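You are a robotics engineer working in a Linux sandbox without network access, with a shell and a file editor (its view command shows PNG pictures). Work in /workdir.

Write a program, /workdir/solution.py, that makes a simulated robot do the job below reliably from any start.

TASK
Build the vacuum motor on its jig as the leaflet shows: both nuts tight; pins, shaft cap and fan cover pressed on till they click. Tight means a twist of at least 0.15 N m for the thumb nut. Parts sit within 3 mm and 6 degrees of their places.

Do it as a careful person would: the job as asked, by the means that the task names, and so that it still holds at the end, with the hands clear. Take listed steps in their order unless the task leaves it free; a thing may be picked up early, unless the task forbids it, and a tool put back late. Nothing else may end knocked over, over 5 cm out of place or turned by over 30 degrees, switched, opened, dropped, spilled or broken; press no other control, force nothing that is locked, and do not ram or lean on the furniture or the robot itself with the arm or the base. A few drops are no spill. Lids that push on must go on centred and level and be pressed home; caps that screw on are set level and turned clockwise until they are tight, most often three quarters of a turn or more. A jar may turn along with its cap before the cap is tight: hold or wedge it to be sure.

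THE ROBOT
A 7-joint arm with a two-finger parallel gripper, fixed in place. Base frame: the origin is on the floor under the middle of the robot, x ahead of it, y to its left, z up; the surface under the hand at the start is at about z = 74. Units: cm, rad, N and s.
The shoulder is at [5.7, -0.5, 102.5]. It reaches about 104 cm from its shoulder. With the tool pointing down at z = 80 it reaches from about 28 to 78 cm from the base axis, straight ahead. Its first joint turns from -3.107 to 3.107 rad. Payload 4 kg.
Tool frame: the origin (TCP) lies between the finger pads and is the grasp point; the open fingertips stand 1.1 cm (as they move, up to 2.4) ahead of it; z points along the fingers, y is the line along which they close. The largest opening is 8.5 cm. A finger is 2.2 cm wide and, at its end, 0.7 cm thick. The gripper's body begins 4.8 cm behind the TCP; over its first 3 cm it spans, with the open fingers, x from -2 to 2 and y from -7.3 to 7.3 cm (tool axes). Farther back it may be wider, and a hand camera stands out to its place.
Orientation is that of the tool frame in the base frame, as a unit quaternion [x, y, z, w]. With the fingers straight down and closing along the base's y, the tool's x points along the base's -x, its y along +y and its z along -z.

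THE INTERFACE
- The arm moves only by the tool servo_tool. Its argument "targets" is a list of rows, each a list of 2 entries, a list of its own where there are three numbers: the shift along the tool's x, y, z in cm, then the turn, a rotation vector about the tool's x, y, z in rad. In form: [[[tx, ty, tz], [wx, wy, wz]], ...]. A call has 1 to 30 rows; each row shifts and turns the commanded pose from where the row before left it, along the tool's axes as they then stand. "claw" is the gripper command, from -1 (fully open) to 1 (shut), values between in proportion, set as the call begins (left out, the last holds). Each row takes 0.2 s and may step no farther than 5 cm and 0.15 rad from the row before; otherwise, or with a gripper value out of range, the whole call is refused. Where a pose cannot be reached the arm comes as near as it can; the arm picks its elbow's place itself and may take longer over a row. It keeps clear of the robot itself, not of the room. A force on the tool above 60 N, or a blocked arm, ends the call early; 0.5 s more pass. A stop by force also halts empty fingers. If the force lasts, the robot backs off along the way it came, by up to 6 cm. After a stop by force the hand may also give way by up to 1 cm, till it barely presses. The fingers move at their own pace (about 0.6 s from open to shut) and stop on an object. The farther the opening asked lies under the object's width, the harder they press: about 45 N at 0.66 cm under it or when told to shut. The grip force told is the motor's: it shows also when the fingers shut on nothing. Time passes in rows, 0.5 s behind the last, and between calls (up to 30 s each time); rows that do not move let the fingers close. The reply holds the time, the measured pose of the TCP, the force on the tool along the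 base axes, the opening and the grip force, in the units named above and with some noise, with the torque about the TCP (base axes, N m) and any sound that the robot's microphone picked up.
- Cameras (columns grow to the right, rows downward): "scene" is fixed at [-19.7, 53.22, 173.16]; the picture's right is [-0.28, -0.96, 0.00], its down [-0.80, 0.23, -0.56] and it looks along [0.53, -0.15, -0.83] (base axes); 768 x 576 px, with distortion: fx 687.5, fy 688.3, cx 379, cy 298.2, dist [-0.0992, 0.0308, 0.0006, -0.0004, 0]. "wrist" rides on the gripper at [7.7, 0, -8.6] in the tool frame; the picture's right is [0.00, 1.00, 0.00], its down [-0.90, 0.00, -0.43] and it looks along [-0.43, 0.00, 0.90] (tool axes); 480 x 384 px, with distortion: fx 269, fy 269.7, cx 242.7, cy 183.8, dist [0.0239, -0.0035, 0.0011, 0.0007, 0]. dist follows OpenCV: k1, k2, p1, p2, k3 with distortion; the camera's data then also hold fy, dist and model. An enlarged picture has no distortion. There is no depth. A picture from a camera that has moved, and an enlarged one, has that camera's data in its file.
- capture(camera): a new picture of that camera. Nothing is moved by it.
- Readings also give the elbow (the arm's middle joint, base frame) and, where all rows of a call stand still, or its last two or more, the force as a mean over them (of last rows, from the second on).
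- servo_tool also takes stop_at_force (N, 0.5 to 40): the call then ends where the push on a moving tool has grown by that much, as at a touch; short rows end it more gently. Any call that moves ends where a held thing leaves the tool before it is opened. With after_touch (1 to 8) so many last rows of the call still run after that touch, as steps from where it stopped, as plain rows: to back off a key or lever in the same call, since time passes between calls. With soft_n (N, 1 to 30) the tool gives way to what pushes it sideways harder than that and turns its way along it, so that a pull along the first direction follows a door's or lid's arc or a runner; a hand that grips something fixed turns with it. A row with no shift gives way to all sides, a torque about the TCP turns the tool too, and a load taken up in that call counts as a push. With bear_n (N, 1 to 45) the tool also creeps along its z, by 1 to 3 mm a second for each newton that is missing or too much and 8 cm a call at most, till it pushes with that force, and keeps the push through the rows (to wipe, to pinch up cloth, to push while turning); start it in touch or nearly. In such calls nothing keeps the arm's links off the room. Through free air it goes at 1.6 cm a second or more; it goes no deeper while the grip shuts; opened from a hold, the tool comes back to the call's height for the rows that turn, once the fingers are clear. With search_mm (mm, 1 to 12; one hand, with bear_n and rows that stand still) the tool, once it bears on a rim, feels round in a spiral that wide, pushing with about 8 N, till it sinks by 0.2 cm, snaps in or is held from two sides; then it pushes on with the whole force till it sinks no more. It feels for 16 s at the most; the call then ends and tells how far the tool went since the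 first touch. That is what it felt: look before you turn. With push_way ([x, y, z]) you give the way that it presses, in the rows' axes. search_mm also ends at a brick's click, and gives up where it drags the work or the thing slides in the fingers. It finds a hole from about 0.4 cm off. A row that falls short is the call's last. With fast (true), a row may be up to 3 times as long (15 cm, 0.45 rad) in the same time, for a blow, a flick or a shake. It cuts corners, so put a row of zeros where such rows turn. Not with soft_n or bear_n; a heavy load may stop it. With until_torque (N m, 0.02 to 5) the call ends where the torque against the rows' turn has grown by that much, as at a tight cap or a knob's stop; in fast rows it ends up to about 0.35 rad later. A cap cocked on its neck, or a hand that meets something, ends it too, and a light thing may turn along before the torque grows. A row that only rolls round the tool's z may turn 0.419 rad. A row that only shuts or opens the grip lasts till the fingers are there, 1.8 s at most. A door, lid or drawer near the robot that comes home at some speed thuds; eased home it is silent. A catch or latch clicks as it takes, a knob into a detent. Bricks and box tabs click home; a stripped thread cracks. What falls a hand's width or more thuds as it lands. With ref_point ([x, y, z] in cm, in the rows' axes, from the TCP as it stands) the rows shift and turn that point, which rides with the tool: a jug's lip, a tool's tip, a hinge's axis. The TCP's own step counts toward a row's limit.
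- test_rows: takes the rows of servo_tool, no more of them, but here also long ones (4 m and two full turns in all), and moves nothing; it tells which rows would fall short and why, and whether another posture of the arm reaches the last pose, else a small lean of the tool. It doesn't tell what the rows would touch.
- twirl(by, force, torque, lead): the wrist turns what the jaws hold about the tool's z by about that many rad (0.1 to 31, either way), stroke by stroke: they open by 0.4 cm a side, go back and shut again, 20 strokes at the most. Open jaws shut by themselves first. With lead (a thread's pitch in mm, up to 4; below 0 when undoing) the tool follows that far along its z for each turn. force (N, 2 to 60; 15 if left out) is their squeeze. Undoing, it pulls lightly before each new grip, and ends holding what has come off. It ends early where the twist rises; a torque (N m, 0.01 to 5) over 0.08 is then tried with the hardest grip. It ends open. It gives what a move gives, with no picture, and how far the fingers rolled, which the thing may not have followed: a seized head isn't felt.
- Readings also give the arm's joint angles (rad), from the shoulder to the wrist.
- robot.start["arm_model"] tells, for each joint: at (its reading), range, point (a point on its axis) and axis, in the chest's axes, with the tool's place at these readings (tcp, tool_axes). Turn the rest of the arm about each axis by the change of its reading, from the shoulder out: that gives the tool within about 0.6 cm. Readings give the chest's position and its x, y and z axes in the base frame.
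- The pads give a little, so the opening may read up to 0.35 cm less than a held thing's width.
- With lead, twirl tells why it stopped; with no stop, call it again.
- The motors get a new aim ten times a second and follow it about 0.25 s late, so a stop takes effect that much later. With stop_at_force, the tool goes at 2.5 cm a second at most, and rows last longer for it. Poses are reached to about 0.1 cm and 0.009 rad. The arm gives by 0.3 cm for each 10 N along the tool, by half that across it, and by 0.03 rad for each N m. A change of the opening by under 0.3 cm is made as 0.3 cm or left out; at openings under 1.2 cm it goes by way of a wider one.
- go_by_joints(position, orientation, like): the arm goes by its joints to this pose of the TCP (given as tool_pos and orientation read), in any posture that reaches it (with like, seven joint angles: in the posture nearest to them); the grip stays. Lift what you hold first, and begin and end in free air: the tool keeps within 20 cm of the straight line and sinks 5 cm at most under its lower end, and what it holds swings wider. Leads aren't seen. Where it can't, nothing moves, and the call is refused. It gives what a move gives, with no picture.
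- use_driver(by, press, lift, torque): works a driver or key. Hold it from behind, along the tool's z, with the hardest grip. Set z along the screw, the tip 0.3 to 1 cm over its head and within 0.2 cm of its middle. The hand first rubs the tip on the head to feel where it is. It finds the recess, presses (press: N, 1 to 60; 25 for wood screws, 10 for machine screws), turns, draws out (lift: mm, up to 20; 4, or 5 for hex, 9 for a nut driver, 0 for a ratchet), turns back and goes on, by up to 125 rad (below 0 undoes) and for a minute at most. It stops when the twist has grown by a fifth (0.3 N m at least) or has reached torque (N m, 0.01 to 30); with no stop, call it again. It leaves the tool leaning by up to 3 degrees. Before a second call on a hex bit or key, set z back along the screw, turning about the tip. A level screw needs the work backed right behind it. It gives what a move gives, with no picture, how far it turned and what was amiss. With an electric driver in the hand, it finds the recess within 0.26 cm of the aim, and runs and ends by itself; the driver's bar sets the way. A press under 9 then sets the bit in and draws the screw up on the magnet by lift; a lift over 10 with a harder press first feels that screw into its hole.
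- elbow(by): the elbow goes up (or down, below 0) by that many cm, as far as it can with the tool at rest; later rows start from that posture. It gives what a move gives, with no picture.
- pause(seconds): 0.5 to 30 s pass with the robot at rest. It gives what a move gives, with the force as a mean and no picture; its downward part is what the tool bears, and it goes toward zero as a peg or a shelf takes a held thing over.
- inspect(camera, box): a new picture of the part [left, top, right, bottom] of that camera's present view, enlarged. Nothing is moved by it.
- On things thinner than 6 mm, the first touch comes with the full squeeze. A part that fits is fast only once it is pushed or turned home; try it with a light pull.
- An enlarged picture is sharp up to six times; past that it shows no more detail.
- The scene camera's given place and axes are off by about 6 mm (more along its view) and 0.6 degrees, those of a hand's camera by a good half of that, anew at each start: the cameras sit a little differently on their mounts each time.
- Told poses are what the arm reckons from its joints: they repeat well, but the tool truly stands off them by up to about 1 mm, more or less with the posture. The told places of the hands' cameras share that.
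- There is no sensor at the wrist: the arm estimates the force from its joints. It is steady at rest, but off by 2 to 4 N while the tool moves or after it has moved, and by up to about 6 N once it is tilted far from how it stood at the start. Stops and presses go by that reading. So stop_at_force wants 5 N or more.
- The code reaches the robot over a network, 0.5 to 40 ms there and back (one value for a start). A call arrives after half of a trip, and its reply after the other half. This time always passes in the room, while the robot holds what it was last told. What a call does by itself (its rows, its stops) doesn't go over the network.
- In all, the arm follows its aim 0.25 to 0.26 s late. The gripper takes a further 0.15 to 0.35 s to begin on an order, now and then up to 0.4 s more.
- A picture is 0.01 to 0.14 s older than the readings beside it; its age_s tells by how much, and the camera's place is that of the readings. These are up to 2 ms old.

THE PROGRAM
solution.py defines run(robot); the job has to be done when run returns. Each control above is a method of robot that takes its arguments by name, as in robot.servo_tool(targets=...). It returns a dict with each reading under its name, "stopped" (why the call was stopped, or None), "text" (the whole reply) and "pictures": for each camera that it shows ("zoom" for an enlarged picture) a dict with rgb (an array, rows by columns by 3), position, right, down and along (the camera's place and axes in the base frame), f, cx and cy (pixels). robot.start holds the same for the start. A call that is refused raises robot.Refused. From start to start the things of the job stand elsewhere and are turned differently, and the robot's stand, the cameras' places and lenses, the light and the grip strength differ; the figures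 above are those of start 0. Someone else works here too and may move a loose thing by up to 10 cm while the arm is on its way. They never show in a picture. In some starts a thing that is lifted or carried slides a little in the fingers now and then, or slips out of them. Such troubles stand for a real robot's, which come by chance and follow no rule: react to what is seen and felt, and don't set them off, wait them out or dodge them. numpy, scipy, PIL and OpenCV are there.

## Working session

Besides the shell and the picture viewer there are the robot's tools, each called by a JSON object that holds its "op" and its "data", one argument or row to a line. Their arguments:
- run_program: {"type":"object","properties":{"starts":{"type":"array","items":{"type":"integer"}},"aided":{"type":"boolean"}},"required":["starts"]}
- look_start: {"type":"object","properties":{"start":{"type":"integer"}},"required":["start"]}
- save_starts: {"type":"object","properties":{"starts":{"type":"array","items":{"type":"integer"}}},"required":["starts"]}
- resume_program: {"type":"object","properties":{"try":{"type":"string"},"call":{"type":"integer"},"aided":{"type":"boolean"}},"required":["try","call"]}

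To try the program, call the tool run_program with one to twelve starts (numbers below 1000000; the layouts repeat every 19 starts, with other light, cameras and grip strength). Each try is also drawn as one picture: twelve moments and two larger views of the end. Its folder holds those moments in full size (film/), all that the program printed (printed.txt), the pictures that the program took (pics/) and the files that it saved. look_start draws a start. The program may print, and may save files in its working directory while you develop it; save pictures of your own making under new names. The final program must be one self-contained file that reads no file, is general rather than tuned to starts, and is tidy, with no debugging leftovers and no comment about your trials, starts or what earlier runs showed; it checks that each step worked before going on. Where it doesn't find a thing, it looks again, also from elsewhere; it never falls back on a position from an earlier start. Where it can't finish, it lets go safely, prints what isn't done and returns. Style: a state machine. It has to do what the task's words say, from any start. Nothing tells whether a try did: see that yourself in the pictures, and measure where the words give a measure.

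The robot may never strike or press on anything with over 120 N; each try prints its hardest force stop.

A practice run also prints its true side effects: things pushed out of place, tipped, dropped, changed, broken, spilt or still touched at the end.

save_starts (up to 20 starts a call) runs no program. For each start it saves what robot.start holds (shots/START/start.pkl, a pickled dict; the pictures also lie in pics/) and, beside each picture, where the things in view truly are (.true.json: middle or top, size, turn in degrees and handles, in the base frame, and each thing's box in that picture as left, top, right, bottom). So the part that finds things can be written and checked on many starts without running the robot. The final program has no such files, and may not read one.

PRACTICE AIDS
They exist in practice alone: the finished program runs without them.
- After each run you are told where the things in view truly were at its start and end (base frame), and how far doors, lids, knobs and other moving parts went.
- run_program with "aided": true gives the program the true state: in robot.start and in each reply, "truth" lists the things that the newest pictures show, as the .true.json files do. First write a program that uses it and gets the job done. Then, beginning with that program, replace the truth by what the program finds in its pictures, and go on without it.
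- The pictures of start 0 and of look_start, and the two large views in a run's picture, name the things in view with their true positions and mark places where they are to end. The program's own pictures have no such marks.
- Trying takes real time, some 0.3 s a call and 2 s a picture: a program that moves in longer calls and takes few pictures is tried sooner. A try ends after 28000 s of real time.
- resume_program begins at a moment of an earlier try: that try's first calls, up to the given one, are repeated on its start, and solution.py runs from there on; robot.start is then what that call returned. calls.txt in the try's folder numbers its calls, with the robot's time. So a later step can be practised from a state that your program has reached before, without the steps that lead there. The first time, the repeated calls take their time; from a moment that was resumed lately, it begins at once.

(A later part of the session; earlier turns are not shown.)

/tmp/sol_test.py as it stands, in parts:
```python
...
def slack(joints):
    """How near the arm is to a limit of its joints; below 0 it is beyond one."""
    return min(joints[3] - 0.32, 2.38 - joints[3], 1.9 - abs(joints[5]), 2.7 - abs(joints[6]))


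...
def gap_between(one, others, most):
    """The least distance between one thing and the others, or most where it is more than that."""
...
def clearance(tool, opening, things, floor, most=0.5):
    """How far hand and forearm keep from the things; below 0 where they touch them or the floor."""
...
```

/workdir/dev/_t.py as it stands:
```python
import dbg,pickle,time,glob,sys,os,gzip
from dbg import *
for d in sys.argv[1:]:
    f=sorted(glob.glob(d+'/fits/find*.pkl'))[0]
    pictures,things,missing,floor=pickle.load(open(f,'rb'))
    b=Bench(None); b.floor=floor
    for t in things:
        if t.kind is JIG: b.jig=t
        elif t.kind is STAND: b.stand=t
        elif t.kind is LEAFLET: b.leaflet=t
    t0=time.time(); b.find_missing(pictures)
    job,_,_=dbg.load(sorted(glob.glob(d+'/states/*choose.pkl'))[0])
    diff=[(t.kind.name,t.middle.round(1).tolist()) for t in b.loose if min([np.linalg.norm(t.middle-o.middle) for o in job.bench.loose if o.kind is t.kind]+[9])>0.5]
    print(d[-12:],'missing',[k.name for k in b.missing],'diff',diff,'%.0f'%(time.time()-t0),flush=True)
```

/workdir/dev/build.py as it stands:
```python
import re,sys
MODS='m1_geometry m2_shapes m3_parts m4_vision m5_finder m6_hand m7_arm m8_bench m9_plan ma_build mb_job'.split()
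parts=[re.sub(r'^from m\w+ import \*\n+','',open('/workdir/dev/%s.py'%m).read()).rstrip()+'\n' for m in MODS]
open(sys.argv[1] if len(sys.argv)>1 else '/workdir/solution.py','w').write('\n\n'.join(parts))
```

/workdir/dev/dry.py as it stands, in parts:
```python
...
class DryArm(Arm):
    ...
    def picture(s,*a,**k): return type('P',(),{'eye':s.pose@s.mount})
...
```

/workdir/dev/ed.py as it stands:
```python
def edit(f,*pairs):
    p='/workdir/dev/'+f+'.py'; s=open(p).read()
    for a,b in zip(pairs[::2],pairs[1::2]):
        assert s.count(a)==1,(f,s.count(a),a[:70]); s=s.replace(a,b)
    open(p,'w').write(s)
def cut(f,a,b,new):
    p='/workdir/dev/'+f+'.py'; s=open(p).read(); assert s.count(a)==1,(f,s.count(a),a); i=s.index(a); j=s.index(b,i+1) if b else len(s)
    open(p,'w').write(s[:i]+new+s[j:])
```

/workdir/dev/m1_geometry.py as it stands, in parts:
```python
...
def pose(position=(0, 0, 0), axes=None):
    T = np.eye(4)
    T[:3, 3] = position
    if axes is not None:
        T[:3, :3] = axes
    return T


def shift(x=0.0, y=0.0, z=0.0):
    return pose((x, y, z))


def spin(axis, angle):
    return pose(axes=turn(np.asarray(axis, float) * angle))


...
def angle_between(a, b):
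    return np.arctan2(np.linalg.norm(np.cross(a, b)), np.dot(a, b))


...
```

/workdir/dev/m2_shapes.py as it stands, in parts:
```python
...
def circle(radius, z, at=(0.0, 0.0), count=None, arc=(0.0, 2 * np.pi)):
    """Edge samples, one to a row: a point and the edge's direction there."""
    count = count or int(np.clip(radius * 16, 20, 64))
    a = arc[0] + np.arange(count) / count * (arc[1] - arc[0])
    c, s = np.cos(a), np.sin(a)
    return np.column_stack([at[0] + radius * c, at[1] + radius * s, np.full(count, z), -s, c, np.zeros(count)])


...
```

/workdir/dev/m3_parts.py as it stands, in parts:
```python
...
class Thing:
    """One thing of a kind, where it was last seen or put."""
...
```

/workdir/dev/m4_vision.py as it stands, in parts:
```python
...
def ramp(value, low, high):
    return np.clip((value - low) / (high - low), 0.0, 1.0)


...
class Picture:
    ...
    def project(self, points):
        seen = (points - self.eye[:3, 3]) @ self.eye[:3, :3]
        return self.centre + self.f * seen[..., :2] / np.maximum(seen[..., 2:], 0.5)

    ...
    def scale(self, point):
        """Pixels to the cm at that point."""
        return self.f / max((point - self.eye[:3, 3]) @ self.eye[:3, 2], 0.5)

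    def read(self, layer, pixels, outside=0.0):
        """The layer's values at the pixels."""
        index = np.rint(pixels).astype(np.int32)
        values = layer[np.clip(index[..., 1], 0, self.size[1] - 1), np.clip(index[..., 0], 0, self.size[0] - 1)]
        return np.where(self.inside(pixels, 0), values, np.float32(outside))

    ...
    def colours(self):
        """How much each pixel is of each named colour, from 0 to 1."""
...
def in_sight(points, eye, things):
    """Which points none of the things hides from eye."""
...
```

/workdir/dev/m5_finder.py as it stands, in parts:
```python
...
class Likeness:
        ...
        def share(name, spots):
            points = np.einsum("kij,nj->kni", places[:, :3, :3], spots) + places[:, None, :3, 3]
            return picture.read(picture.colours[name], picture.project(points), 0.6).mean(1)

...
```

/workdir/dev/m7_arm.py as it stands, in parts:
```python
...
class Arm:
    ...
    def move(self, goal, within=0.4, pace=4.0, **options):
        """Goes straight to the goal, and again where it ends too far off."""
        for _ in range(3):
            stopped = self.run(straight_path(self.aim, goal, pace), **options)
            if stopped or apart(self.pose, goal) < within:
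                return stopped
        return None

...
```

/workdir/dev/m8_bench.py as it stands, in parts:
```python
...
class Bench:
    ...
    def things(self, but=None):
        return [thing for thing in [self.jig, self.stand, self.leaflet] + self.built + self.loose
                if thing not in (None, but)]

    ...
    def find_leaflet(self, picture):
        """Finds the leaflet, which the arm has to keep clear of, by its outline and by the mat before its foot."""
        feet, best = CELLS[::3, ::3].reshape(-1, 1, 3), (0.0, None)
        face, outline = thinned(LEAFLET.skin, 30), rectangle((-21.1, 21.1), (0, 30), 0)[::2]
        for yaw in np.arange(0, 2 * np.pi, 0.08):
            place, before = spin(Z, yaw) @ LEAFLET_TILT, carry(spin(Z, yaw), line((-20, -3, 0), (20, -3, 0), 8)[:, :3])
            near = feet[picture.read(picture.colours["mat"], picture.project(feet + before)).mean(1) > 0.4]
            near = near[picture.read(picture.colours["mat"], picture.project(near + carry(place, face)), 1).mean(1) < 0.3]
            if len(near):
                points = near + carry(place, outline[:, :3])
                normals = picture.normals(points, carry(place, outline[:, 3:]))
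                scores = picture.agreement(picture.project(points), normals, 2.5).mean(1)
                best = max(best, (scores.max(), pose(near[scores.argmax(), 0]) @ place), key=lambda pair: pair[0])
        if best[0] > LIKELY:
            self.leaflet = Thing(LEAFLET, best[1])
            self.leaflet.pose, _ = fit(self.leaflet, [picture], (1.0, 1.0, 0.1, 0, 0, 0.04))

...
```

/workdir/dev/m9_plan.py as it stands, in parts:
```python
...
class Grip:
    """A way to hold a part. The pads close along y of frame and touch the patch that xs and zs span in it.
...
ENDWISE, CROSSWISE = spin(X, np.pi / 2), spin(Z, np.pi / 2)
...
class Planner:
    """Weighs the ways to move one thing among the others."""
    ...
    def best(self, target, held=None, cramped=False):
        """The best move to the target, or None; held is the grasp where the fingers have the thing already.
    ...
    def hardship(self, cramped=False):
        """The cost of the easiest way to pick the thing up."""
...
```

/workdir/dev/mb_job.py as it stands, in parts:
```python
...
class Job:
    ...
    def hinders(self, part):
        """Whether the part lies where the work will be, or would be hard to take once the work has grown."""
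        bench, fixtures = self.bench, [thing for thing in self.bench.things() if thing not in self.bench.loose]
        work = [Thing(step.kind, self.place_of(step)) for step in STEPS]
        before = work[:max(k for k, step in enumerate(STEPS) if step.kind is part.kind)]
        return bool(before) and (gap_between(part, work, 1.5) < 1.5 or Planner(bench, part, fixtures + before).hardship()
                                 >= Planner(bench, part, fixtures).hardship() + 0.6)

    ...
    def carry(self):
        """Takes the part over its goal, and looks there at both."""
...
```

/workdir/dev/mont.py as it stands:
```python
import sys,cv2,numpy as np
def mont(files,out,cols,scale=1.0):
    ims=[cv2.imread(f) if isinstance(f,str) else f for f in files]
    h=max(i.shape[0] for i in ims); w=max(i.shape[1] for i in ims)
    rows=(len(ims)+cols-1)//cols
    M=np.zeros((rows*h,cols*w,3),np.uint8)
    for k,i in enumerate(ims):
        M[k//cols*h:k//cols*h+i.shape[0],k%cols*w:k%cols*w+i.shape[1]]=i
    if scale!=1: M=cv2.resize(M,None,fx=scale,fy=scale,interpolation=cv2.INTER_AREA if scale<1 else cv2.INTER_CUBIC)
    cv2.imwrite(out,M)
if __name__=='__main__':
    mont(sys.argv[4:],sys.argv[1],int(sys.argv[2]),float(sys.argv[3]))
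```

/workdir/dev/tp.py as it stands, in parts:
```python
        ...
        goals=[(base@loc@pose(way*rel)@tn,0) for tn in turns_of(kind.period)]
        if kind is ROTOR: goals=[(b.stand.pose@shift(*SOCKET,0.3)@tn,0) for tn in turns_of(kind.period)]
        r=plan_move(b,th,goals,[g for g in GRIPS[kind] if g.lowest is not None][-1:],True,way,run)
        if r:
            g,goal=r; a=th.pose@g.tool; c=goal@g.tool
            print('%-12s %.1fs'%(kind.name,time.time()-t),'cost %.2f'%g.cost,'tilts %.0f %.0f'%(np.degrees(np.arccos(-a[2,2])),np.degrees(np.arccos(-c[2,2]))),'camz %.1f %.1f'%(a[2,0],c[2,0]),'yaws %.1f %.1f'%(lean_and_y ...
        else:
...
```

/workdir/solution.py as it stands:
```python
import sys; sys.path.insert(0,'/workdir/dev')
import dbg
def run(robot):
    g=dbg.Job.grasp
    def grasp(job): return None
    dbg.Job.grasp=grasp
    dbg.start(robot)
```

```bash
cd /workdir; sleep 100; cat /tmp/dry3.txt; python dev/build.py; cp solution.py dev/final_049.py; python -c "import solution; print('ok')"; python -m pyflakes solution.py 2>&1 | head; wc -l solution.py; awk 'length>125' solution.py | wc -l
```

```text
ok
python3.13: No module named pyflakes
2355 solution.py
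2
```

```bash
cd /workdir; awk 'length>120 {print FILENAME": "FNR": "length}' solution.py; sleep 45; cat /tmp/dry3.txt; ps aux | grep dry | head -3
```

```text
solution.py: 339: 123
solution.py: 705: 122
solution.py: 739: 124
solution.py: 891: 121
solution.py: 1259: 122
solution.py: 1310: 122
solution.py: 1323: 122
solution.py: 1361: 123
solution.py: 1451: 121
solution.py: 1747: 121
solution.py: 1782: 122
solution.py: 1824: 121
solution.py: 1830: 125
solution.py: 1949: 124
solution.py: 2070: 129
solution.py: 2082: 121
solution.py: 2113: 122
solution.py: 2173: 129
solution.py: 2301: 124
solution.py: 2333: 121
3 cpu 155 bad [] missing [] way ['inlet seal', 'bearing', 'lock pin'] | lock pin->mat c8.2 g0.96 w1.2/2.2 t15/15 cpu56 | bearing->mat c1.5 g0.30 w2.5/3.5 t0/0 cpu1 | inlet seal->mat c4.0 g0.38 w0.9/1.9 t30/30 cpu2 | bearing->work c2.5 g0.39 w2.5/3.5 t45/45 cpu17 | fan cover->mat c4.3 g0.28 w4.3/5.3 t60/60 cpu1 | The motor is built.
agent    20613  0.0  0.0   4320  2660 ?        S    08:22   0:00 grep dry
```

```bash
cd /workdir/dev; awk 'length>120 {print FILENAME":"FNR":"$0}' m1_*.py m2_*.py m3_*.py m4_*.py m5_*.py m6_*.py m7_*.py m8_*.py m9_*.py ma_*.py mb_*.py; cat m2_shapes.py
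```

```text
m3_parts.py:139:                          circle(1.7, 0.8, (1.2, 2.45), 8, (0.2, 1.4)), circle(1.7, 0.8, (-1.2, 2.45), 8, (1.75, 2.95))])])
m5_finder.py:47:        return np.prod(shares, axis=0) ** (1 / len(shares)) * (ramp(share("mat", self.beside), 0.1, 0.6) if beside else 1)
m5_finder.py:81:        size = 2 * int(np.linalg.norm(spots[:, :2], axis=1).min() * picture.scale(grid.mean(0)) + 2) + 1 if len(grid) else 1
m5_finder.py:233:    ups = [(rest @ spin(Z, roll))[2, :3] for rest in kind.rests for roll in np.arange(0, 2 * np.pi, kind.period or 0.02)]
m8_bench.py:83:        return slack(joints) > 0 and joints[5] > 0.2 and clearance(tool, self.arm.opening, things, self.floor + 2, 2) >= 2
m8_bench.py:134:        mat = np.any([picture.read(picture.colours["mat"], picture.project(CELLS)) > 0.6 for picture in pictures], axis=0)
m8_bench.py:147:            near = near[picture.read(picture.colours["mat"], picture.project(near + carry(place, face)), 1).mean(1) < 0.3]
m8_bench.py:185:        if thing.kind in self.missing and all(other.kind is not thing.kind and self.merits.get(other, np.inf) < merit - 0.1
m9_plan.py:25:    STATOR: [Grip(5.8, (-1.5, 1.5), (1.3, 3.7), 1.0, CROSSWISE, flat=True), Grip(6.45, (0, 0), (3.85, 4.55), flat=True)],
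ma_build.py:57:        """Finds how a part lies that may have fallen or toppled; tells whether it is there. An unforeseen pose has to be
ma_build.py:92:        clear = (z for z in (3, 5, 8, 11, 14) if gap_between(Thing(thing.kind, shift(z=z) @ thing.pose), others, 1) > 0.3)
ma_build.py:134:        """The tool's pose that has the held part short of its goal, and so far that nothing hides it from the camera."""
ma_build.py:140:        return max(tools, key=lambda tool: min(in_sight(carry(tool, points), (tool @ arm.mount)[:3, 3], others).mean(), 0.9))
ma_build.py:259:        pairs = [(a[0] + b[0] - 1.5 * min(angle_between(a[1], b[1]), 0.75), a[2], b[2]) for a in outlooks for b in outlooks]
mb_job.py:108:        seats, entry, release = ([(*SOCKET, 0.42)], 2.8, 0.0) if kind is ROTOR else ([(*at, 1.65) for at in PIN_RESTS], 1.5, 0.8)
mb_job.py:120:        return bool(before) and (gap_between(part, work, 1.5) < 1.5 or Planner(bench, part, fixtures + before).hardship()
mb_job.py:151:        """Gives up the part's place. It is looked for round there, unless that was a mere guess after an earlier loss."""
mb_job.py:211:                self.in_the_way += [part for part in bench.loose if part not in known and not bench.built and self.hinders(part)]
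mb_job.py:339:                arm.move(pose(move.goal[:3, :3] @ move.target.way * (move.target.entry + 1.5 - height)) @ arm.aim, 1.0, 1.0)
mb_job.py:371:        moves = [move for target in targets if (move := Planner(bench, part, bench.things(but=part)).best(target, held))]
from m1_geometry import *


# ---------------------------------------------------------------- shapes

class Round:
    """A cylinder, tube or cone along z. With top_radius the radius runs from radius at low to that at high."""

    def __init__(self, radius, low, high, colour=None, bore=0.0, at=(0.0, 0.0), top_radius=None):
        self.radius, self.low, self.high, self.colour, self.bore, self.at = radius, low, high, colour, bore, at
        self.slope = 0.0 if top_radius is None else (top_radius - radius) / (high - low)

    def distance(self, points):
        r = np.hypot(points[..., 0] - self.at[0], points[..., 1] - self.at[1])
        z = points[..., 2]
        side = r - self.radius - max(self.slope * (self.high - self.low), 0.0)
        if self.bore:
            side = np.maximum(side, self.bore - r)
        distance = corner_distance(side, np.maximum(self.low - z, z - self.high))
        if self.slope:
            return np.maximum(distance, (r - self.radius - self.slope * (z - self.low)) / np.hypot(1.0, self.slope))
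        return distance

    def skin(self):
        """Points spread over its outside."""
        heights = np.linspace(self.low, self.high, 2 + int((self.high - self.low) / 0.8))
        rings = [(self.radius + self.slope * (z - self.low), z) for z in heights]
        rings += [(r, z) for radius, z in (rings[0], rings[-1]) for r in np.arange(self.bore + 0.01, radius, 1.0)]
        return np.vstack([circle(r, z, self.at, 4 * int(3 + 1.5 * r))[:, :3] for r, z in rings])


class Box:
    """A box between the given limits, with its upright corners rounded."""

    def __init__(self, xs, ys, zs, colour=None, corner=0.0):
        limits = np.sort(np.array([xs, ys, zs], float), axis=1)
        self.middle, self.half = limits.mean(1), (limits[:, 1] - limits[:, 0]) / 2
        self.colour, self.corner = colour, corner

    def distance(self, points):
        over = np.abs(points - self.middle) - self.half
        side = corner_distance(over[..., 0] + self.corner, over[..., 1] + self.corner) - self.corner
        return corner_distance(side, over[..., 2])

    def skin(self, spacing=0.8):
        """Points spread over its outside."""
        grid = np.stack(np.meshgrid(*[np.linspace(-1, 1, 2 + int(2 * h / spacing)) for h in self.half]), -1)
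        points = grid[np.abs(grid).max(-1) == 1] * self.half
        core = np.clip(points[:, :2], self.corner - self.half[:2], self.half[:2] - self.corner)
        out = points[:, :2] - core
        points[:, :2] = core + out * np.minimum(1, self.corner / (np.linalg.norm(out, axis=1)[:, None] + 1e-9))
        return self.middle + points


def corner_distance(a, b):
    return np.hypot(np.maximum(a, 0), np.maximum(b, 0)) + np.minimum(np.maximum(a, b), 0)


def distance_to(solids, points):
    """Signed distance from each point to the nearest of the solids."""
    return np.min([solid.distance(points) for solid in solids], axis=0)


def circle(radius, z, at=(0.0, 0.0), count=None, arc=(0.0, 2 * np.pi)):
    """Edge samples, one to a row: a point and the edge's direction there."""
    count = count or int(np.clip(radius * 16, 20, 64))
    a = arc[0] + np.arange(count) / count * (arc[1] - arc[0])
    c, s = np.cos(a), np.sin(a)
    return np.column_stack([at[0] + radius * c, at[1] + radius * s, np.full(count, z), -s, c, np.zeros(count)])


def line(start, end, count=None):
    start, end = np.array(start, float), np.array(end, float)
    count = count or int(np.clip(np.linalg.norm(end - start) * 4, 5, 24))
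    along = ((np.arange(count) + 0.5) / count)[:, None]
    return np.hstack([start + along * (end - start), np.tile(unit(end - start), (count, 1))])


def rectangle(xs, ys, z, corner=0.0):
    """The straight parts of a level rectangle's sides."""
    (x0, x1), (y0, y1) = sorted(xs), sorted(ys)
    return np.vstack([line((x0 + corner, y, z), (x1 - corner, y, z)) for y in (y0, y1)]
                     + [line((x, y0 + corner, z), (x, y1 - corner, z)) for x in (x0, x1)])


def both_ways(edges):
    """The edges and their copy half a turn round z."""
    edges = np.vstack(edges)
    return np.vstack([edges, edges * [-1, -1, 1, -1, -1, 1]])


def placed(T, edges):
    return np.hstack([carry(T, edges[:, :3]), edges[:, 3:] @ T[:3, :3].T])


def flanks(cylinder, eye):
    """The two straight outlines of a cylinder as it is seen from eye."""
    offset = eye[:2] - cylinder.at
    half = np.arccos(min(1.0, cylinder.radius / max(np.linalg.norm(offset), 1e-6)))
    sides = [np.append(cylinder.at, 0) + cylinder.radius * level(heading(offset) + s * half) for s in (-1, 1)]
    return np.vstack([line(p + Z * cylinder.low, p + Z * cylinder.high, 10) for p in sides])
```

```bash
cd /workdir/dev; cat > _e.py <<'E'
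from ed import *
edit('m3_parts','''circle(1.7, 0.8, (1.2, 2.45), 8, (0.2, 1.4)), circle(1.7, 0.8, (-1.2, 2.45), 8, (1.75, 2.95))])])''',
'''circle(1.7, 0.8, (1.2, 2.45), 8, (0.2, 1.4)),
                          circle(1.7, 0.8, (-1.2, 2.45), 8, (1.75, 2.95))])])''')
edit('m5_finder',
'''        return np.prod(shares, axis=0) ** (1 / len(shares)) * (ramp(share("mat", self.beside), 0.1, 0.6) if beside else 1)
''','''        apart_from_others = ramp(share("mat", self.beside), 0.1, 0.6) if beside else 1
        return np.prod(shares, axis=0) ** (1 / len(shares)) * apart_from_others
''',
'''        size = 2 * int(np.linalg.norm(spots[:, :2], axis=1).min() * picture.scale(grid.mean(0)) + 2) + 1 if len(grid) else 1
''','''        nearest = np.linalg.norm(spots[:, :2], axis=1).min()
        size = 2 * int(nearest * picture.scale(grid.mean(0)) + 2) + 1 if len(grid) else 1
''',
'''    ups = [(rest @ spin(Z, roll))[2, :3] for rest in kind.rests for roll in np.arange(0, 2 * np.pi, kind.period or 0.02)]
''','''    rolls = np.arange(0, 2 * np.pi, kind.period or 0.02)
    ups = [(rest @ spin(Z, roll))[2, :3] for rest in kind.rests for roll in rolls]
''')
edit('m8_bench',
'''        return slack(joints) > 0 and joints[5] > 0.2 and clearance(tool, self.arm.opening, things, self.floor + 2, 2) >= 2
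''','''        at_ease = slack(joints) > 0 and joints[5] > 0.2
        return at_ease and clearance(tool, self.arm.opening, things, self.floor + 2, 2) >= 2
''',
'''        mat = np.any([picture.read(picture.colours["mat"], picture.project(CELLS)) > 0.6 for picture in pictures], axis=0)
''','''        mat = np.any([shot.read(shot.colours["mat"], shot.project(CELLS)) > 0.6 for shot in pictures], axis=0)
''',
'''        feet, best = CELLS[::3, ::3].reshape(-1, 1, 3), (0.0, None)
''','''        feet, mat, best = CELLS[::3, ::3].reshape(-1, 1, 3), picture.colours["mat"], (0.0, None)
''',
'''            near = feet[picture.read(picture.colours["mat"], picture.project(feet + before)).mean(1) > 0.4]
            near = near[picture.read(picture.colours["mat"], picture.project(near + carry(place, face)), 1).mean(1) < 0.3]
''','''            near = feet[picture.read(mat, picture.project(feet + before)).mean(1) > 0.4]
            near = near[picture.read(mat, picture.project(near + carry(place, face)), 1).mean(1) < 0.3]
''',
'''        if thing.kind in self.missing and all(other.kind is not thing.kind and self.merits.get(other, np.inf) < merit - 0.1
                                              for other in rivals):
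''','''        wins = all(other.kind is not thing.kind and self.merits.get(other, np.inf) < merit - 0.1 for other in rivals)
        if thing.kind in self.missing and wins:
''')
edit('m9_plan','''    STATOR: [Grip(5.8, (-1.5, 1.5), (1.3, 3.7), 1.0, CROSSWISE, flat=True), Grip(6.45''','''    STATOR: [Grip(5.8, (-1.5, 1.5), (1.3, 3.7), 1.0, CROSSWISE, flat=True),
             Grip(6.45''')
edit('ma_build',
'''tells whether it is there. An unforeseen pose has to be
        borne out better than least."""''','''tells whether it is there. An unforeseen pose has
        to be borne out better than least."""''',
'''        clear = (z for z in (3, 5, 8, 11, 14) if gap_between(Thing(thing.kind, shift(z=z) @ thing.pose), others, 1) > 0.3)
''','''        clear = (z for z in (3, 5, 8, 11, 14)
                 if gap_between(Thing(thing.kind, shift(z=z) @ thing.pose), others, 1) > 0.3)
''',
'''        """The tool's pose that has the held part short of its goal, and so far that nothing hides it from the camera."""
''','''        """The tool's pose that has the held part so far short of its goal that nothing hides it from the camera."""
''',
'''        return max(tools, key=lambda tool: min(in_sight(carry(tool, points), (tool @ arm.mount)[:3, 3], others).mean(), 0.9))
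''','''        shown = [in_sight(carry(tool, points), (tool @ arm.mount)[:3, 3], others).mean() for tool in tools]
        return tools[np.argmax(np.minimum(shown, 0.9))]
''',
'''        pairs = [(a[0] + b[0] - 1.5 * min(angle_between(a[1], b[1]), 0.75), a[2], b[2]) for a in outlooks for b in outlooks]
''','''        pairs = [(a[0] + b[0] - 1.5 * min(angle_between(a[1], b[1]), 0.75), a[2], b[2])
                 for a, b in product(outlooks, outlooks)]
''')
edit('mb_job',
'''        seats, entry, release = ([(*SOCKET, 0.42)], 2.8, 0.0) if kind is ROTOR else ([(*at, 1.65) for at in PIN_RESTS], 1.5, 0.8)
''','''        if kind is ROTOR:
            seats, entry, release = [(*SOCKET, 0.42)], 2.8, 0.0
        else:
            seats, entry, release = [(*at, 1.65) for at in PIN_RESTS], 1.5, 0.8
''',
'''        return bool(before) and (gap_between(part, work, 1.5) < 1.5 or Planner(bench, part, fixtures + before).hardship()
                                 >= Planner(bench, part, fixtures).hardship() + 0.6)
''','''        if not before:
            return False
        if gap_between(part, work, 1.5) < 1.5:
            return True
        return Planner(bench, part, fixtures + before).hardship() >= Planner(bench, part, fixtures).hardship() + 0.6
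''',
'''        """Gives up the part's place. It is looked for round there, unless that was a mere guess after an earlier loss."""
''','''        """Gives up the part's place. It is looked for round there, unless that was a mere guess after a loss."""
''',
'''                self.in_the_way += [part for part in bench.loose if part not in known and not bench.built and self.hinders(part)]
''','''                found = [part for part in bench.loose if part not in known]
                self.in_the_way += [part for part in found if not bench.built and self.hinders(part)]
''',
'''                arm.move(pose(move.goal[:3, :3] @ move.target.way * (move.target.entry + 1.5 - height)) @ arm.aim, 1.0, 1.0)
''','''                back = move.goal[:3, :3] @ move.target.way * (move.target.entry + 1.5 - height)
                arm.move(pose(back) @ arm.aim, within=1.0, pace=1.0)
''',
'''        moves = [move for target in targets if (move := Planner(bench, part, bench.things(but=part)).best(target, held))]
''','''        others = bench.things(but=part)
        moves = [move for target in targets if (move := Planner(bench, part, others).best(target, held))]
''')
E
./py _e.py; sed -i 's/apart_from_others/standing_free/g' m5_finder.py; cd ..; python dev/build.py; awk 'length>120' solution.py; cp solution.py dev/final_049.py; cd dev; (./py _t.py ../runs/046_start97 > /tmp/t.txt 2>&1 &); timeout 500 ./py dry.py 13; cat /tmp/t.txt
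```

```text
13 cpu 249 bad [] missing [] way ['collar', 'lock pin'] | lock pin->mat c7.0 g0.11 w1.2/2.2 t0/0 cpu76 | collar->mat c2.5 g0.51 w1.5/2.5 t0/0 cpu2 | bearing->work c2.5 g0.39 w2.5/3.5 t45/45 cpu16 | lock pin->socket c3.1 g0.57 w1.2/2.2 t30/60 cpu72 | The motor is built.
/046_start97 missing [] diff [] 33
```

{"op": "run_program", "data": {
  "starts": [109,110,111,112,113,123]
}}

```text
start 109: the program ran to its end; ended at 1777 s after 813 calls; force stops 2, the hardest at 60 N; side effects: none; picture: runs/049_start109/film.png
truly, at the start (base frame, cm): end frame middle [34.1, 24.2, 79.8], turned 61.0 degrees; wound stator middle [25.0, 33.6, 76.3], turned 126.0 degrees; wound rotor middle [44.1, 13.7, 76.0], turned 125.0 degrees; fan bracket middle [32.2, 54.6, 75.5], turned 171.0 degrees; shaft spacer middle [53.0, -4.2, 74.5], turned -103.0 degrees; fan impeller middle [45.3, 40.6, 75.0], turned -18.0 degrees; flanged collar middle [61.2, 31.5, 74.5], turned -16.0 degrees; inlet seal middle [73.7, 13.9, 74.5], turned -18.0 degrees; motor bearing middle [87.3, 16.9, 74.4], turned -99.0 degrees; brush holder middle [57.3, 7.0, 74.7], turned 21.0 degrees; motor bearing middle [65.1, 26.8, 74.4], turned 0.0 degrees; brush holder middle [56.8, 36.1, 74.7], turned -147.0 degrees; shaft cap middle [69.9, -10.0, 74.7], turned -86.0 degrees; fan cover middle [81.7, -20.5, 76.7], turned -52.0 degrees; lock pin middle [67.8, -14.2, 74.6], turned -157.0 degrees; lock pin middle [85.7, 8.8, 74.6], turned 97.0 degrees
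truly, at the end (base frame, cm): end frame middle [53.4, 20.9, 81.2], turned -45.0 degrees; wound stator middle [53.5, 20.9, 82.1], turned 135.0 degrees; wound rotor middle [53.4, 20.9, 82.9], turned 46.0 degrees; fan bracket middle [53.4, 20.9, 85.1], turned 135.0 degrees; fan impeller middle [53.4, 20.9, 88.8], turned -32.0 degrees; flanged collar middle [53.4, 20.9, 88.4], turned -17.0 degrees; inlet seal middle [53.5, 20.9, 90.3], turned -3.0 degrees; brush holder middle [56.4, 17.9, 78.5], turned -45.0 degrees; motor bearing middle [53.4, 20.9, 76.8], turned 33.0 degrees; brush holder middle [50.4, 23.8, 78.5], turned 135.0 degrees; shaft cap middle [53.4, 20.9, 89.9], turned 156.0 degrees; fan cover middle [53.4, 20.9, 88.2], turned -7.0 degrees; lock pin middle [56.7, 17.6, 79.4], turned -177.0 degrees; leaflet middle [76.7, 43.4, 87.3], turned -57.0 degrees
end frame: done
lower bearing: done
stator: done
rotor: done
first brush holder: done
second brush holder: done
first lock pin: done
second lock pin: done
fan bracket: done
upper bearing: done
first thumb nut: done
second thumb nut: done
spacer: done
impeller: done
collar: done
shaft cap: done
fan cover: done
inlet seal: done
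The motor is built.

start 110: the program ran to its end; ended at 2023 s after 978 calls; force stops 0; side effects: none; picture: runs/049_start110/film.png
truly, at the start (base frame, cm): end frame middle [36.9, 32.5, 79.8], turned 118.0 degrees; wound stator middle [21.9, 41.3, 76.3], turned -176.0 degrees; wound rotor middle [60.7, 33.3, 76.0], turned 23.0 degrees; fan bracket middle [36.7, 65.3, 75.5], turned -62.0 degrees; shaft spacer middle [68.6, 1.9, 74.5], turned -118.0 degrees; fan impeller middle [43.0, 46.8, 75.0], turned 121.0 degrees; flanged collar middle [45.3, 24.5, 74.5], turned -57.0 degrees; inlet seal middle [54.1, 13.8, 74.5], turned 139.0 degrees; motor bearing middle [78.5, -9.5, 74.4], turned -5.0 degrees; brush holder middle [48.4, 10.6, 74.7], turned 145.0 degrees; motor bearing middle [68.3, 26.3, 74.4], turned -53.0 degrees; brush holder middle [61.5, 41.0, 74.7], turned 150.0 degrees; shaft cap middle [65.6, 22.1, 74.7], turned -35.0 degrees; fan cover middle [85.5, 4.1, 76.7], turned -121.0 degrees; lock pin middle [90.8, 16.6, 74.6], turned -49.0 degrees; lock pin middle [48.4, 16.5, 74.6], turned -13.0 degrees
truly, at the end (base frame, cm): end frame middle [53.4, 27.9, 81.2], turned -45.0 degrees; wound stator middle [53.4, 27.9, 82.1], turned 135.0 degrees; fan bracket middle [53.4, 27.9, 85.1], turned -46.0 degrees; fan impeller middle [53.5, 27.9, 88.7], turned 106.0 degrees; flanged collar middle [53.4, 28.0, 88.3], turned -59.0 degrees; inlet seal middle [53.4, 27.9, 90.3], turned 169.0 degrees; brush holder middle [56.3, 25.0, 78.5], turned -45.0 degrees; shaft cap middle [53.4, 28.0, 89.9], turned 119.0 degrees; fan cover middle [53.4, 27.9, 88.2], turned -106.0 degrees; lock pin middle [56.7, 24.6, 79.4], turned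 -155.0 degrees; leaflet middle [76.2, 51.1, 87.3], turned -56.0 degrees
end frame: done
lower bearing: done
stator: the stator doesn't show anywhere
stator: done
rotor: done
first brush holder: done
second brush holder: done
first lock pin: done
second lock pin: done
fan bracket: done
upper bearing: done
first thumb nut: done
second thumb nut: done
spacer: done
impeller: done
collar: done
shaft cap: done
fan cover: done
inlet seal: done
The motor is built.

start 111: the program ran to its end; ended at 1744 s after 790 calls; force stops 0; side effects: none; picture: runs/049_start111/film.png
truly, at the start (base frame, cm): end frame middle [35.2, 27.8, 79.8], turned 118.0 degrees; wound stator middle [26.5, 46.1, 76.3], turned -27.0 degrees; wound rotor middle [88.5, -9.5, 76.0], turned 92.0 degrees; fan bracket middle [42.6, 49.8, 75.5], turned -131.0 degrees; shaft spacer middle [73.3, 17.0, 74.5], turned 99.0 degrees; fan impeller middle [51.4, 36.8, 75.0], turned 45.0 degrees; flanged collar middle [78.4, -13.0, 74.5], turned -48.0 degrees; inlet seal middle [88.4, -0.7, 74.5], turned 67.0 degrees; motor bearing middle [75.4, -9.7, 74.4], turned -104.0 degrees; brush holder middle [52.6, 10.1, 74.7], turned -23.0 degrees; motor bearing middle [77.8, 25.2, 74.4], turned -97.0 degrees; brush holder middle [44.2, 19.9, 74.7], turned 93.0 degrees; shaft cap middle [63.3, -2.3, 74.7], turned 45.0 degrees; fan cover middle [100.1, 13.0, 76.7], turned 179.0 degrees; lock pin middle [76.5, -3.2, 74.6], turned 79.0 degrees; lock pin middle [71.1, 26.4, 74.6], turned 178.0 degrees
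truly, at the end (base frame, cm): end frame middle [60.5, 20.9, 81.2], turned -45.0 degrees; wound stator middle [60.5, 20.9, 82.1], turned -45.0 degrees; wound rotor middle [60.5, 20.9, 82.9], turned -70.0 degrees; fan bracket middle [60.5, 20.9, 85.1], turned 135.0 degrees; fan impeller middle [60.5, 20.9, 88.8], turned 16.0 degrees; flanged collar middle [60.5, 20.9, 88.4], turned -1.0 degrees; inlet seal middle [60.5, 20.9, 90.3], turned 82.0 degrees; brush holder middle [63.4, 17.9, 78.5], turned -45.0 degrees; motor bearing middle [60.5, 20.9, 76.8], turned -109.0 degrees; shaft cap middle [60.5, 20.9, 89.9], turned 104.0 degrees; fan cover middle [60.5, 20.9, 88.2], turned -91.0 degrees; lock pin middle [63.8, 17.5, 79.4], turned 59.0 degrees
end frame: done
lower bearing: done
stator: done
rotor: done
first brush holder: done
second brush holder: done
first lock pin: done
second lock pin: done
fan bracket: done
upper bearing: done
first thumb nut: done
second thumb nut: done
spacer: done
impeller: done
collar: done
shaft cap: done
fan cover: done
inlet seal: done
The motor is built.

start 112: the program ran to its end; ended at 1798 s after 832 calls; force stops 0; side effects: none; picture: runs/049_start112/film.png
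truly, at the start (base frame, cm): end frame middle [21.6, 41.0, 79.8], turned -34.0 degrees; wound stator middle [8.5, 53.2, 76.3], turned 43.0 degrees; wound rotor middle [60.9, 33.2, 76.0], turned -79.0 degrees; fan bracket middle [30.3, 69.3, 75.5], turned 108.0 degrees; shaft spacer middle [27.3, 33.4, 74.5], turned 45.0 degrees; fan impeller middle [39.7, 52.4, 75.0], turned 146.0 degrees; flanged collar middle [43.4, 13.5, 74.5], turned -30.0 degrees; inlet seal middle [71.0, -7.2, 74.5], turned 30.0 degrees; motor bearing middle [63.3, 2.7, 74.4], turned 82.0 degrees; brush holder middle [39.5, 23.8, 74.7], turned -166.0 degrees; motor bearing middle [49.7, 48.0, 74.4], turned 139.0 degrees; brush holder middle [49.7, 23.5, 74.7], turned -160.0 degrees; shaft cap middle [55.3, 6.6, 74.7], turned -12.0 degrees; fan cover middle [82.1, 21.5, 76.7], turned 36.0 degrees; lock pin middle [66.8, 30.2, 74.6], turned -25.0 degrees; lock pin middle [32.3, 35.7, 74.6], turned -111.0 degrees
truly, at the end (base frame, cm): end frame middle [46.3, 35.0, 81.2], turned 134.0 degrees; wound stator middle [46.3, 35.0, 82.1], turned -46.0 degrees; wound rotor middle [46.3, 35.1, 82.9], turned -166.0 degrees; fan bracket middle [46.3, 35.0, 85.1], turned 134.0 degrees; fan impeller middle [46.4, 35.1, 88.8], turned 131.0 degrees; flanged collar middle [46.4, 35.1, 88.4], turned -1.0 degrees; inlet seal middle [46.3, 35.0, 90.3], turned 75.0 degrees; motor bearing middle [46.3, 35.1, 76.8], turned -44.0 degrees; brush holder middle [49.2, 32.0, 78.5], turned -46.0 degrees; shaft cap middle [46.3, 35.1, 89.9], turned 134.0 degrees; fan cover middle [46.3, 35.0, 88.2], turned 66.0 degrees; lock pin middle [49.6, 31.7, 79.4], turned -152.0 degrees; leaflet middle [69.1, 58.8, 87.3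], turned -53.0 degrees
end frame: done
lower bearing: done
stator: done
rotor: done
first brush holder: done
second brush holder: done
first lock pin: done
second lock pin: done
fan bracket: done
upper bearing: done
first thumb nut: done
second thumb nut: done
spacer: done
impeller: done
collar: done
shaft cap: done
fan cover: done
inlet seal: done
The motor is built.

start 113: the program ran to its end; ended at 1991 s after 911 calls; force stops 0; side effects: none; picture: runs/049_start113/film.png
truly, at the start (base frame, cm): end frame middle [38.3, 32.1, 79.8], turned -145.0 degrees; wound stator middle [22.4, 53.4, 76.3], turned 147.0 degrees; wound rotor middle [48.6, 5.0, 76.0], turned 156.0 degrees; fan bracket middle [41.6, 60.9, 75.5], turned -43.0 degrees; shaft spacer middle [59.0, 34.3, 74.5], turned -43.0 degrees; fan impeller middle [48.9, 42.1, 75.0], turned -55.0 degrees; flanged collar middle [61.4, 9.9, 74.5], turned -14.0 degrees; inlet seal middle [83.5, 13.0, 74.5], turned 134.0 degrees; motor bearing middle [41.4, 20.6, 74.4], turned -101.0 degrees; brush holder middle [64.2, 31.8, 74.7], turned -116.0 degrees; motor bearing middle [43.9, 13.3, 74.4], turned -91.0 degrees; brush holder middle [62.2, -1.4, 74.7], turned -128.0 degrees; shaft cap middle [73.9, 24.1, 74.7], turned -125.0 degrees; fan cover middle [97.6, 8.2, 76.7], turned -116.0 degrees; lock pin middle [66.8, 26.7, 74.6], turned 177.0 degrees; lock pin middle [55.2, 4.9, 74.6], turned -50.0 degrees
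truly, at the end (base frame, cm): end frame middle [56.9, 24.4, 81.2], turned 135.0 degrees; wound stator middle [57.0, 24.5, 82.1], turned 135.0 degrees; wound rotor middle [57.0, 24.5, 83.0], turned -164.0 degrees; fan bracket middle [57.0, 24.4, 85.1], turned -45.0 degrees; fan impeller middle [57.0, 24.5, 88.7], turned -69.0 degrees; flanged collar middle [57.1, 24.5, 88.3], turned 0.0 degrees; inlet seal middle [57.0, 24.4, 90.3], turned 149.0 degrees; motor bearing middle [56.9, 24.5, 76.8], turned -104.0 degrees; brush holder middle [59.9, 21.5, 78.5], turned -44.0 degrees; brush holder middle [54.0, 27.4, 78.5], turned 135.0 degrees; shaft cap middle [57.1, 24.5, 89.9], turned -92.0 degrees; fan cover middle [57.0, 24.4, 88.2], turned -177.0 degrees; lock pin middle [60.3, 21.1, 79.4], turned -106.0 degrees; lock pin middle [53.6, 27.7, 79.4], turned -174.0 degrees; leaflet middle [76.3, 42.8, 87.3], turned -48.0 degrees
end frame: done
lower bearing: done
stator: done
rotor: done
first brush holder: done
second brush holder: done
first lock pin: the lock pin doesn't show under the fingers
first lock pin: done
second lock pin: done
fan bracket: done
upper bearing: done
first thumb nut: done
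second thumb nut: done
spacer: done
impeller: done
collar: done
shaft cap: done
fan cover: done
inlet seal: done
The motor is built.

start 123: the program ran to its end; ended at 1884 s after 819 calls; force stops 0; side effects: none; picture: runs/049_start123/film.png
truly, at the start (base frame, cm): end frame middle [26.5, 37.6, 79.8], turned -19.0 degrees; wound stator middle [14.3, 50.4, 76.3], turned 85.0 degrees; wound rotor middle [53.9, 17.3, 76.0], turned -137.0 degrees; fan bracket middle [28.0, 61.2, 75.5], turned -99.0 degrees; shaft spacer middle [61.7, 45.0, 74.5], turned -91.0 degrees; fan impeller middle [43.7, 48.0, 75.0], turned -179.0 degrees; flanged collar middle [82.7, 31.9, 74.5], turned -86.0 degrees; inlet seal middle [69.3, 23.0, 74.5], turned 65.0 degrees; motor bearing middle [35.8, 32.0, 74.4], turned 164.0 degrees; brush holder middle [56.6, 12.1, 74.7], turned -142.0 degrees; motor bearing middle [56.4, 2.3, 74.4], turned 109.0 degrees; brush holder middle [41.7, 25.2, 74.7], turned 3.0 degrees; shaft cap middle [43.1, 15.3, 74.7], turned 76.0 degrees; fan cover middle [89.0, 10.6, 76.7], turned 12.0 degrees; lock pin middle [50.3, 31.2, 76.0], turned -66.0 degrees; lock pin middle [61.1, 35.7, 74.6], turned 104.0 degrees
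truly, at the end (base frame, cm): end frame middle [49.8, 31.5, 81.2], turned -46.0 degrees; wound stator middle [49.8, 31.5, 82.1], turned 135.0 degrees; wound rotor middle [49.9, 31.4, 82.9], turned 120.0 degrees; fan bracket middle [49.8, 31.4, 85.1], turned -45.0 degrees; fan impeller middle [49.9, 31.4, 88.8], turned 166.0 degrees; flanged collar middle [49.8, 31.4, 88.4], turned -90.0 degrees; inlet seal middle [49.8, 31.4, 90.3], turned 112.0 degrees; brush holder middle [46.9, 34.4, 78.5], turned 135.0 degrees; shaft cap middle [49.8, 31.4, 89.9], turned -106.0 degrees; fan cover middle [49.8, 31.4, 88.2], turned 41.0 degrees; lock pin middle [46.6, 34.8, 79.4], turned -165.0 degrees; leaflet middle [67.1, 58.3, 87.3], turned -47.0 degrees
end frame: done
lower bearing: done
stator: done
rotor: done
first brush holder: done
second brush holder: the brush holder left the fingers
second brush holder: done
first lock pin: done
second lock pin: done
fan bracket: done
upper bearing: done
first thumb nut: done
second thumb nut: done
spacer: done
impeller: done
collar: done
shaft cap: done
fan cover: done
inlet seal: done
The motor is built.
```

```bash
cd /workdir; head -c 1200 runs/049_start110/calls.txt; echo; for s in 109 110 111 112 113 123; do echo $s snaps $(grep -c -i 'snap' runs/049_start$s/calls.txt) twirls $(grep -c twirl runs/049_start$s/calls.txt) thud $(grep -c -i thud runs/049_start$s/calls.txt); done; cat dev/pp.py
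```

```text
1 0.0 s inspect
2 6.5 s go_by_joints
3 10.8 s go_by_joints
4 10.8 s inspect
5 10.8 s inspect
6 12.2 s servo_tool
7 12.2 s inspect
8 12.2 s inspect
9 14.8 s go_by_joints
10 14.8 s inspect
11 14.9 s inspect
12 18.2 s go_by_joints
13 18.2 s inspect
14 18.2 s inspect
15 19.7 s servo_tool
16 19.8 s inspect
17 19.8 s inspect
18 21.5 s servo_tool
19 21.5 s inspect
20 21.5 s inspect
21 23.3 s servo_tool
22 23.3 s inspect
23 23.3 s inspect
24 24.6 s servo_tool
25 24.7 s inspect
26 24.7 s inspect
27 27.0 s go_by_joints
28 27.1 s inspect
29 27.1 s inspect
30 29.6 s go_by_joints
31 29.6 s inspect
32 29.6 s inspect
33 31.2 s servo_tool
34 31.2 s inspect
35 31.2 s inspect
36 52.4 s servo_tool
37 56.6 s servo_tool
38 56.6 s inspect
39 56.6 s inspect
40 58.7 s go_by_joints
41 61.1 s go_by_joints
42 61.1 s inspect
43 68.3 s go_by_joints
44 68.3 s inspect
45 71.6 s go_by_joints
46 71.7 s inspect
47 71.7 s inspect
48 74.8 s servo_tool
49 74.8 s inspect
50 77.8 s go_by_joints
51 77.8 s inspect
52 77.8 s inspect
53 107.8 s inspect
54 112.0 s servo_tool
55 112.1 s inspect
56 112.1 s inspect
57 114.2 s go_by_joints
58 114.3 s inspect
59 114.3 s inspect
60 115.7 s servo_tool
61 115.7 s inspect
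62 115.7 s 
109 snaps 0 twirls 8 thud 0
110 snaps 0 twirls 8 thud 0
111 snaps 0 twirls 8 thud 0
112 snaps 0 twirls 8 thud 0
113 snaps 0 twirls 8 thud 0
123 snaps 0 twirls 8 thud 0
"""pp.py RUN_DIR FIRST LAST [cols scale]: montage of the pictures taken by these calls"""
import sys,glob,cv2,json,numpy as np
from mont import mont
d='/workdir/runs/'+sys.argv[1]; a,b=int(sys.argv[2]),int(sys.argv[3])
calls=[int(l.split()[0]) for l in open(d+'/calls.txt') if l.split() and l.split()[-1]=='inspect']
pics=sorted(glob.glob(d+'/pics/*_zoom.png'),key=lambda f:int(f.split('/')[-1].split('_')[0])); print(len(calls),len(pics))
ims=[]
for c,f in zip(calls,pics):
    if a<=c<=b:
        im=cv2.resize(cv2.imread(f),(480,384)); j=json.load(open(f[:-3]+'json')); print(c,np.round(j['position'],1))
        cv2.putText(im,str(c),(5,25),0,.9,(0,255,255),2); ims.append(im)
mont(ims,'/tmp/v/f.png',int(sys.argv[4]) if len(sys.argv)>4 else 4,float(sys.argv[5]) if len(sys.argv)>5 else .6)
```

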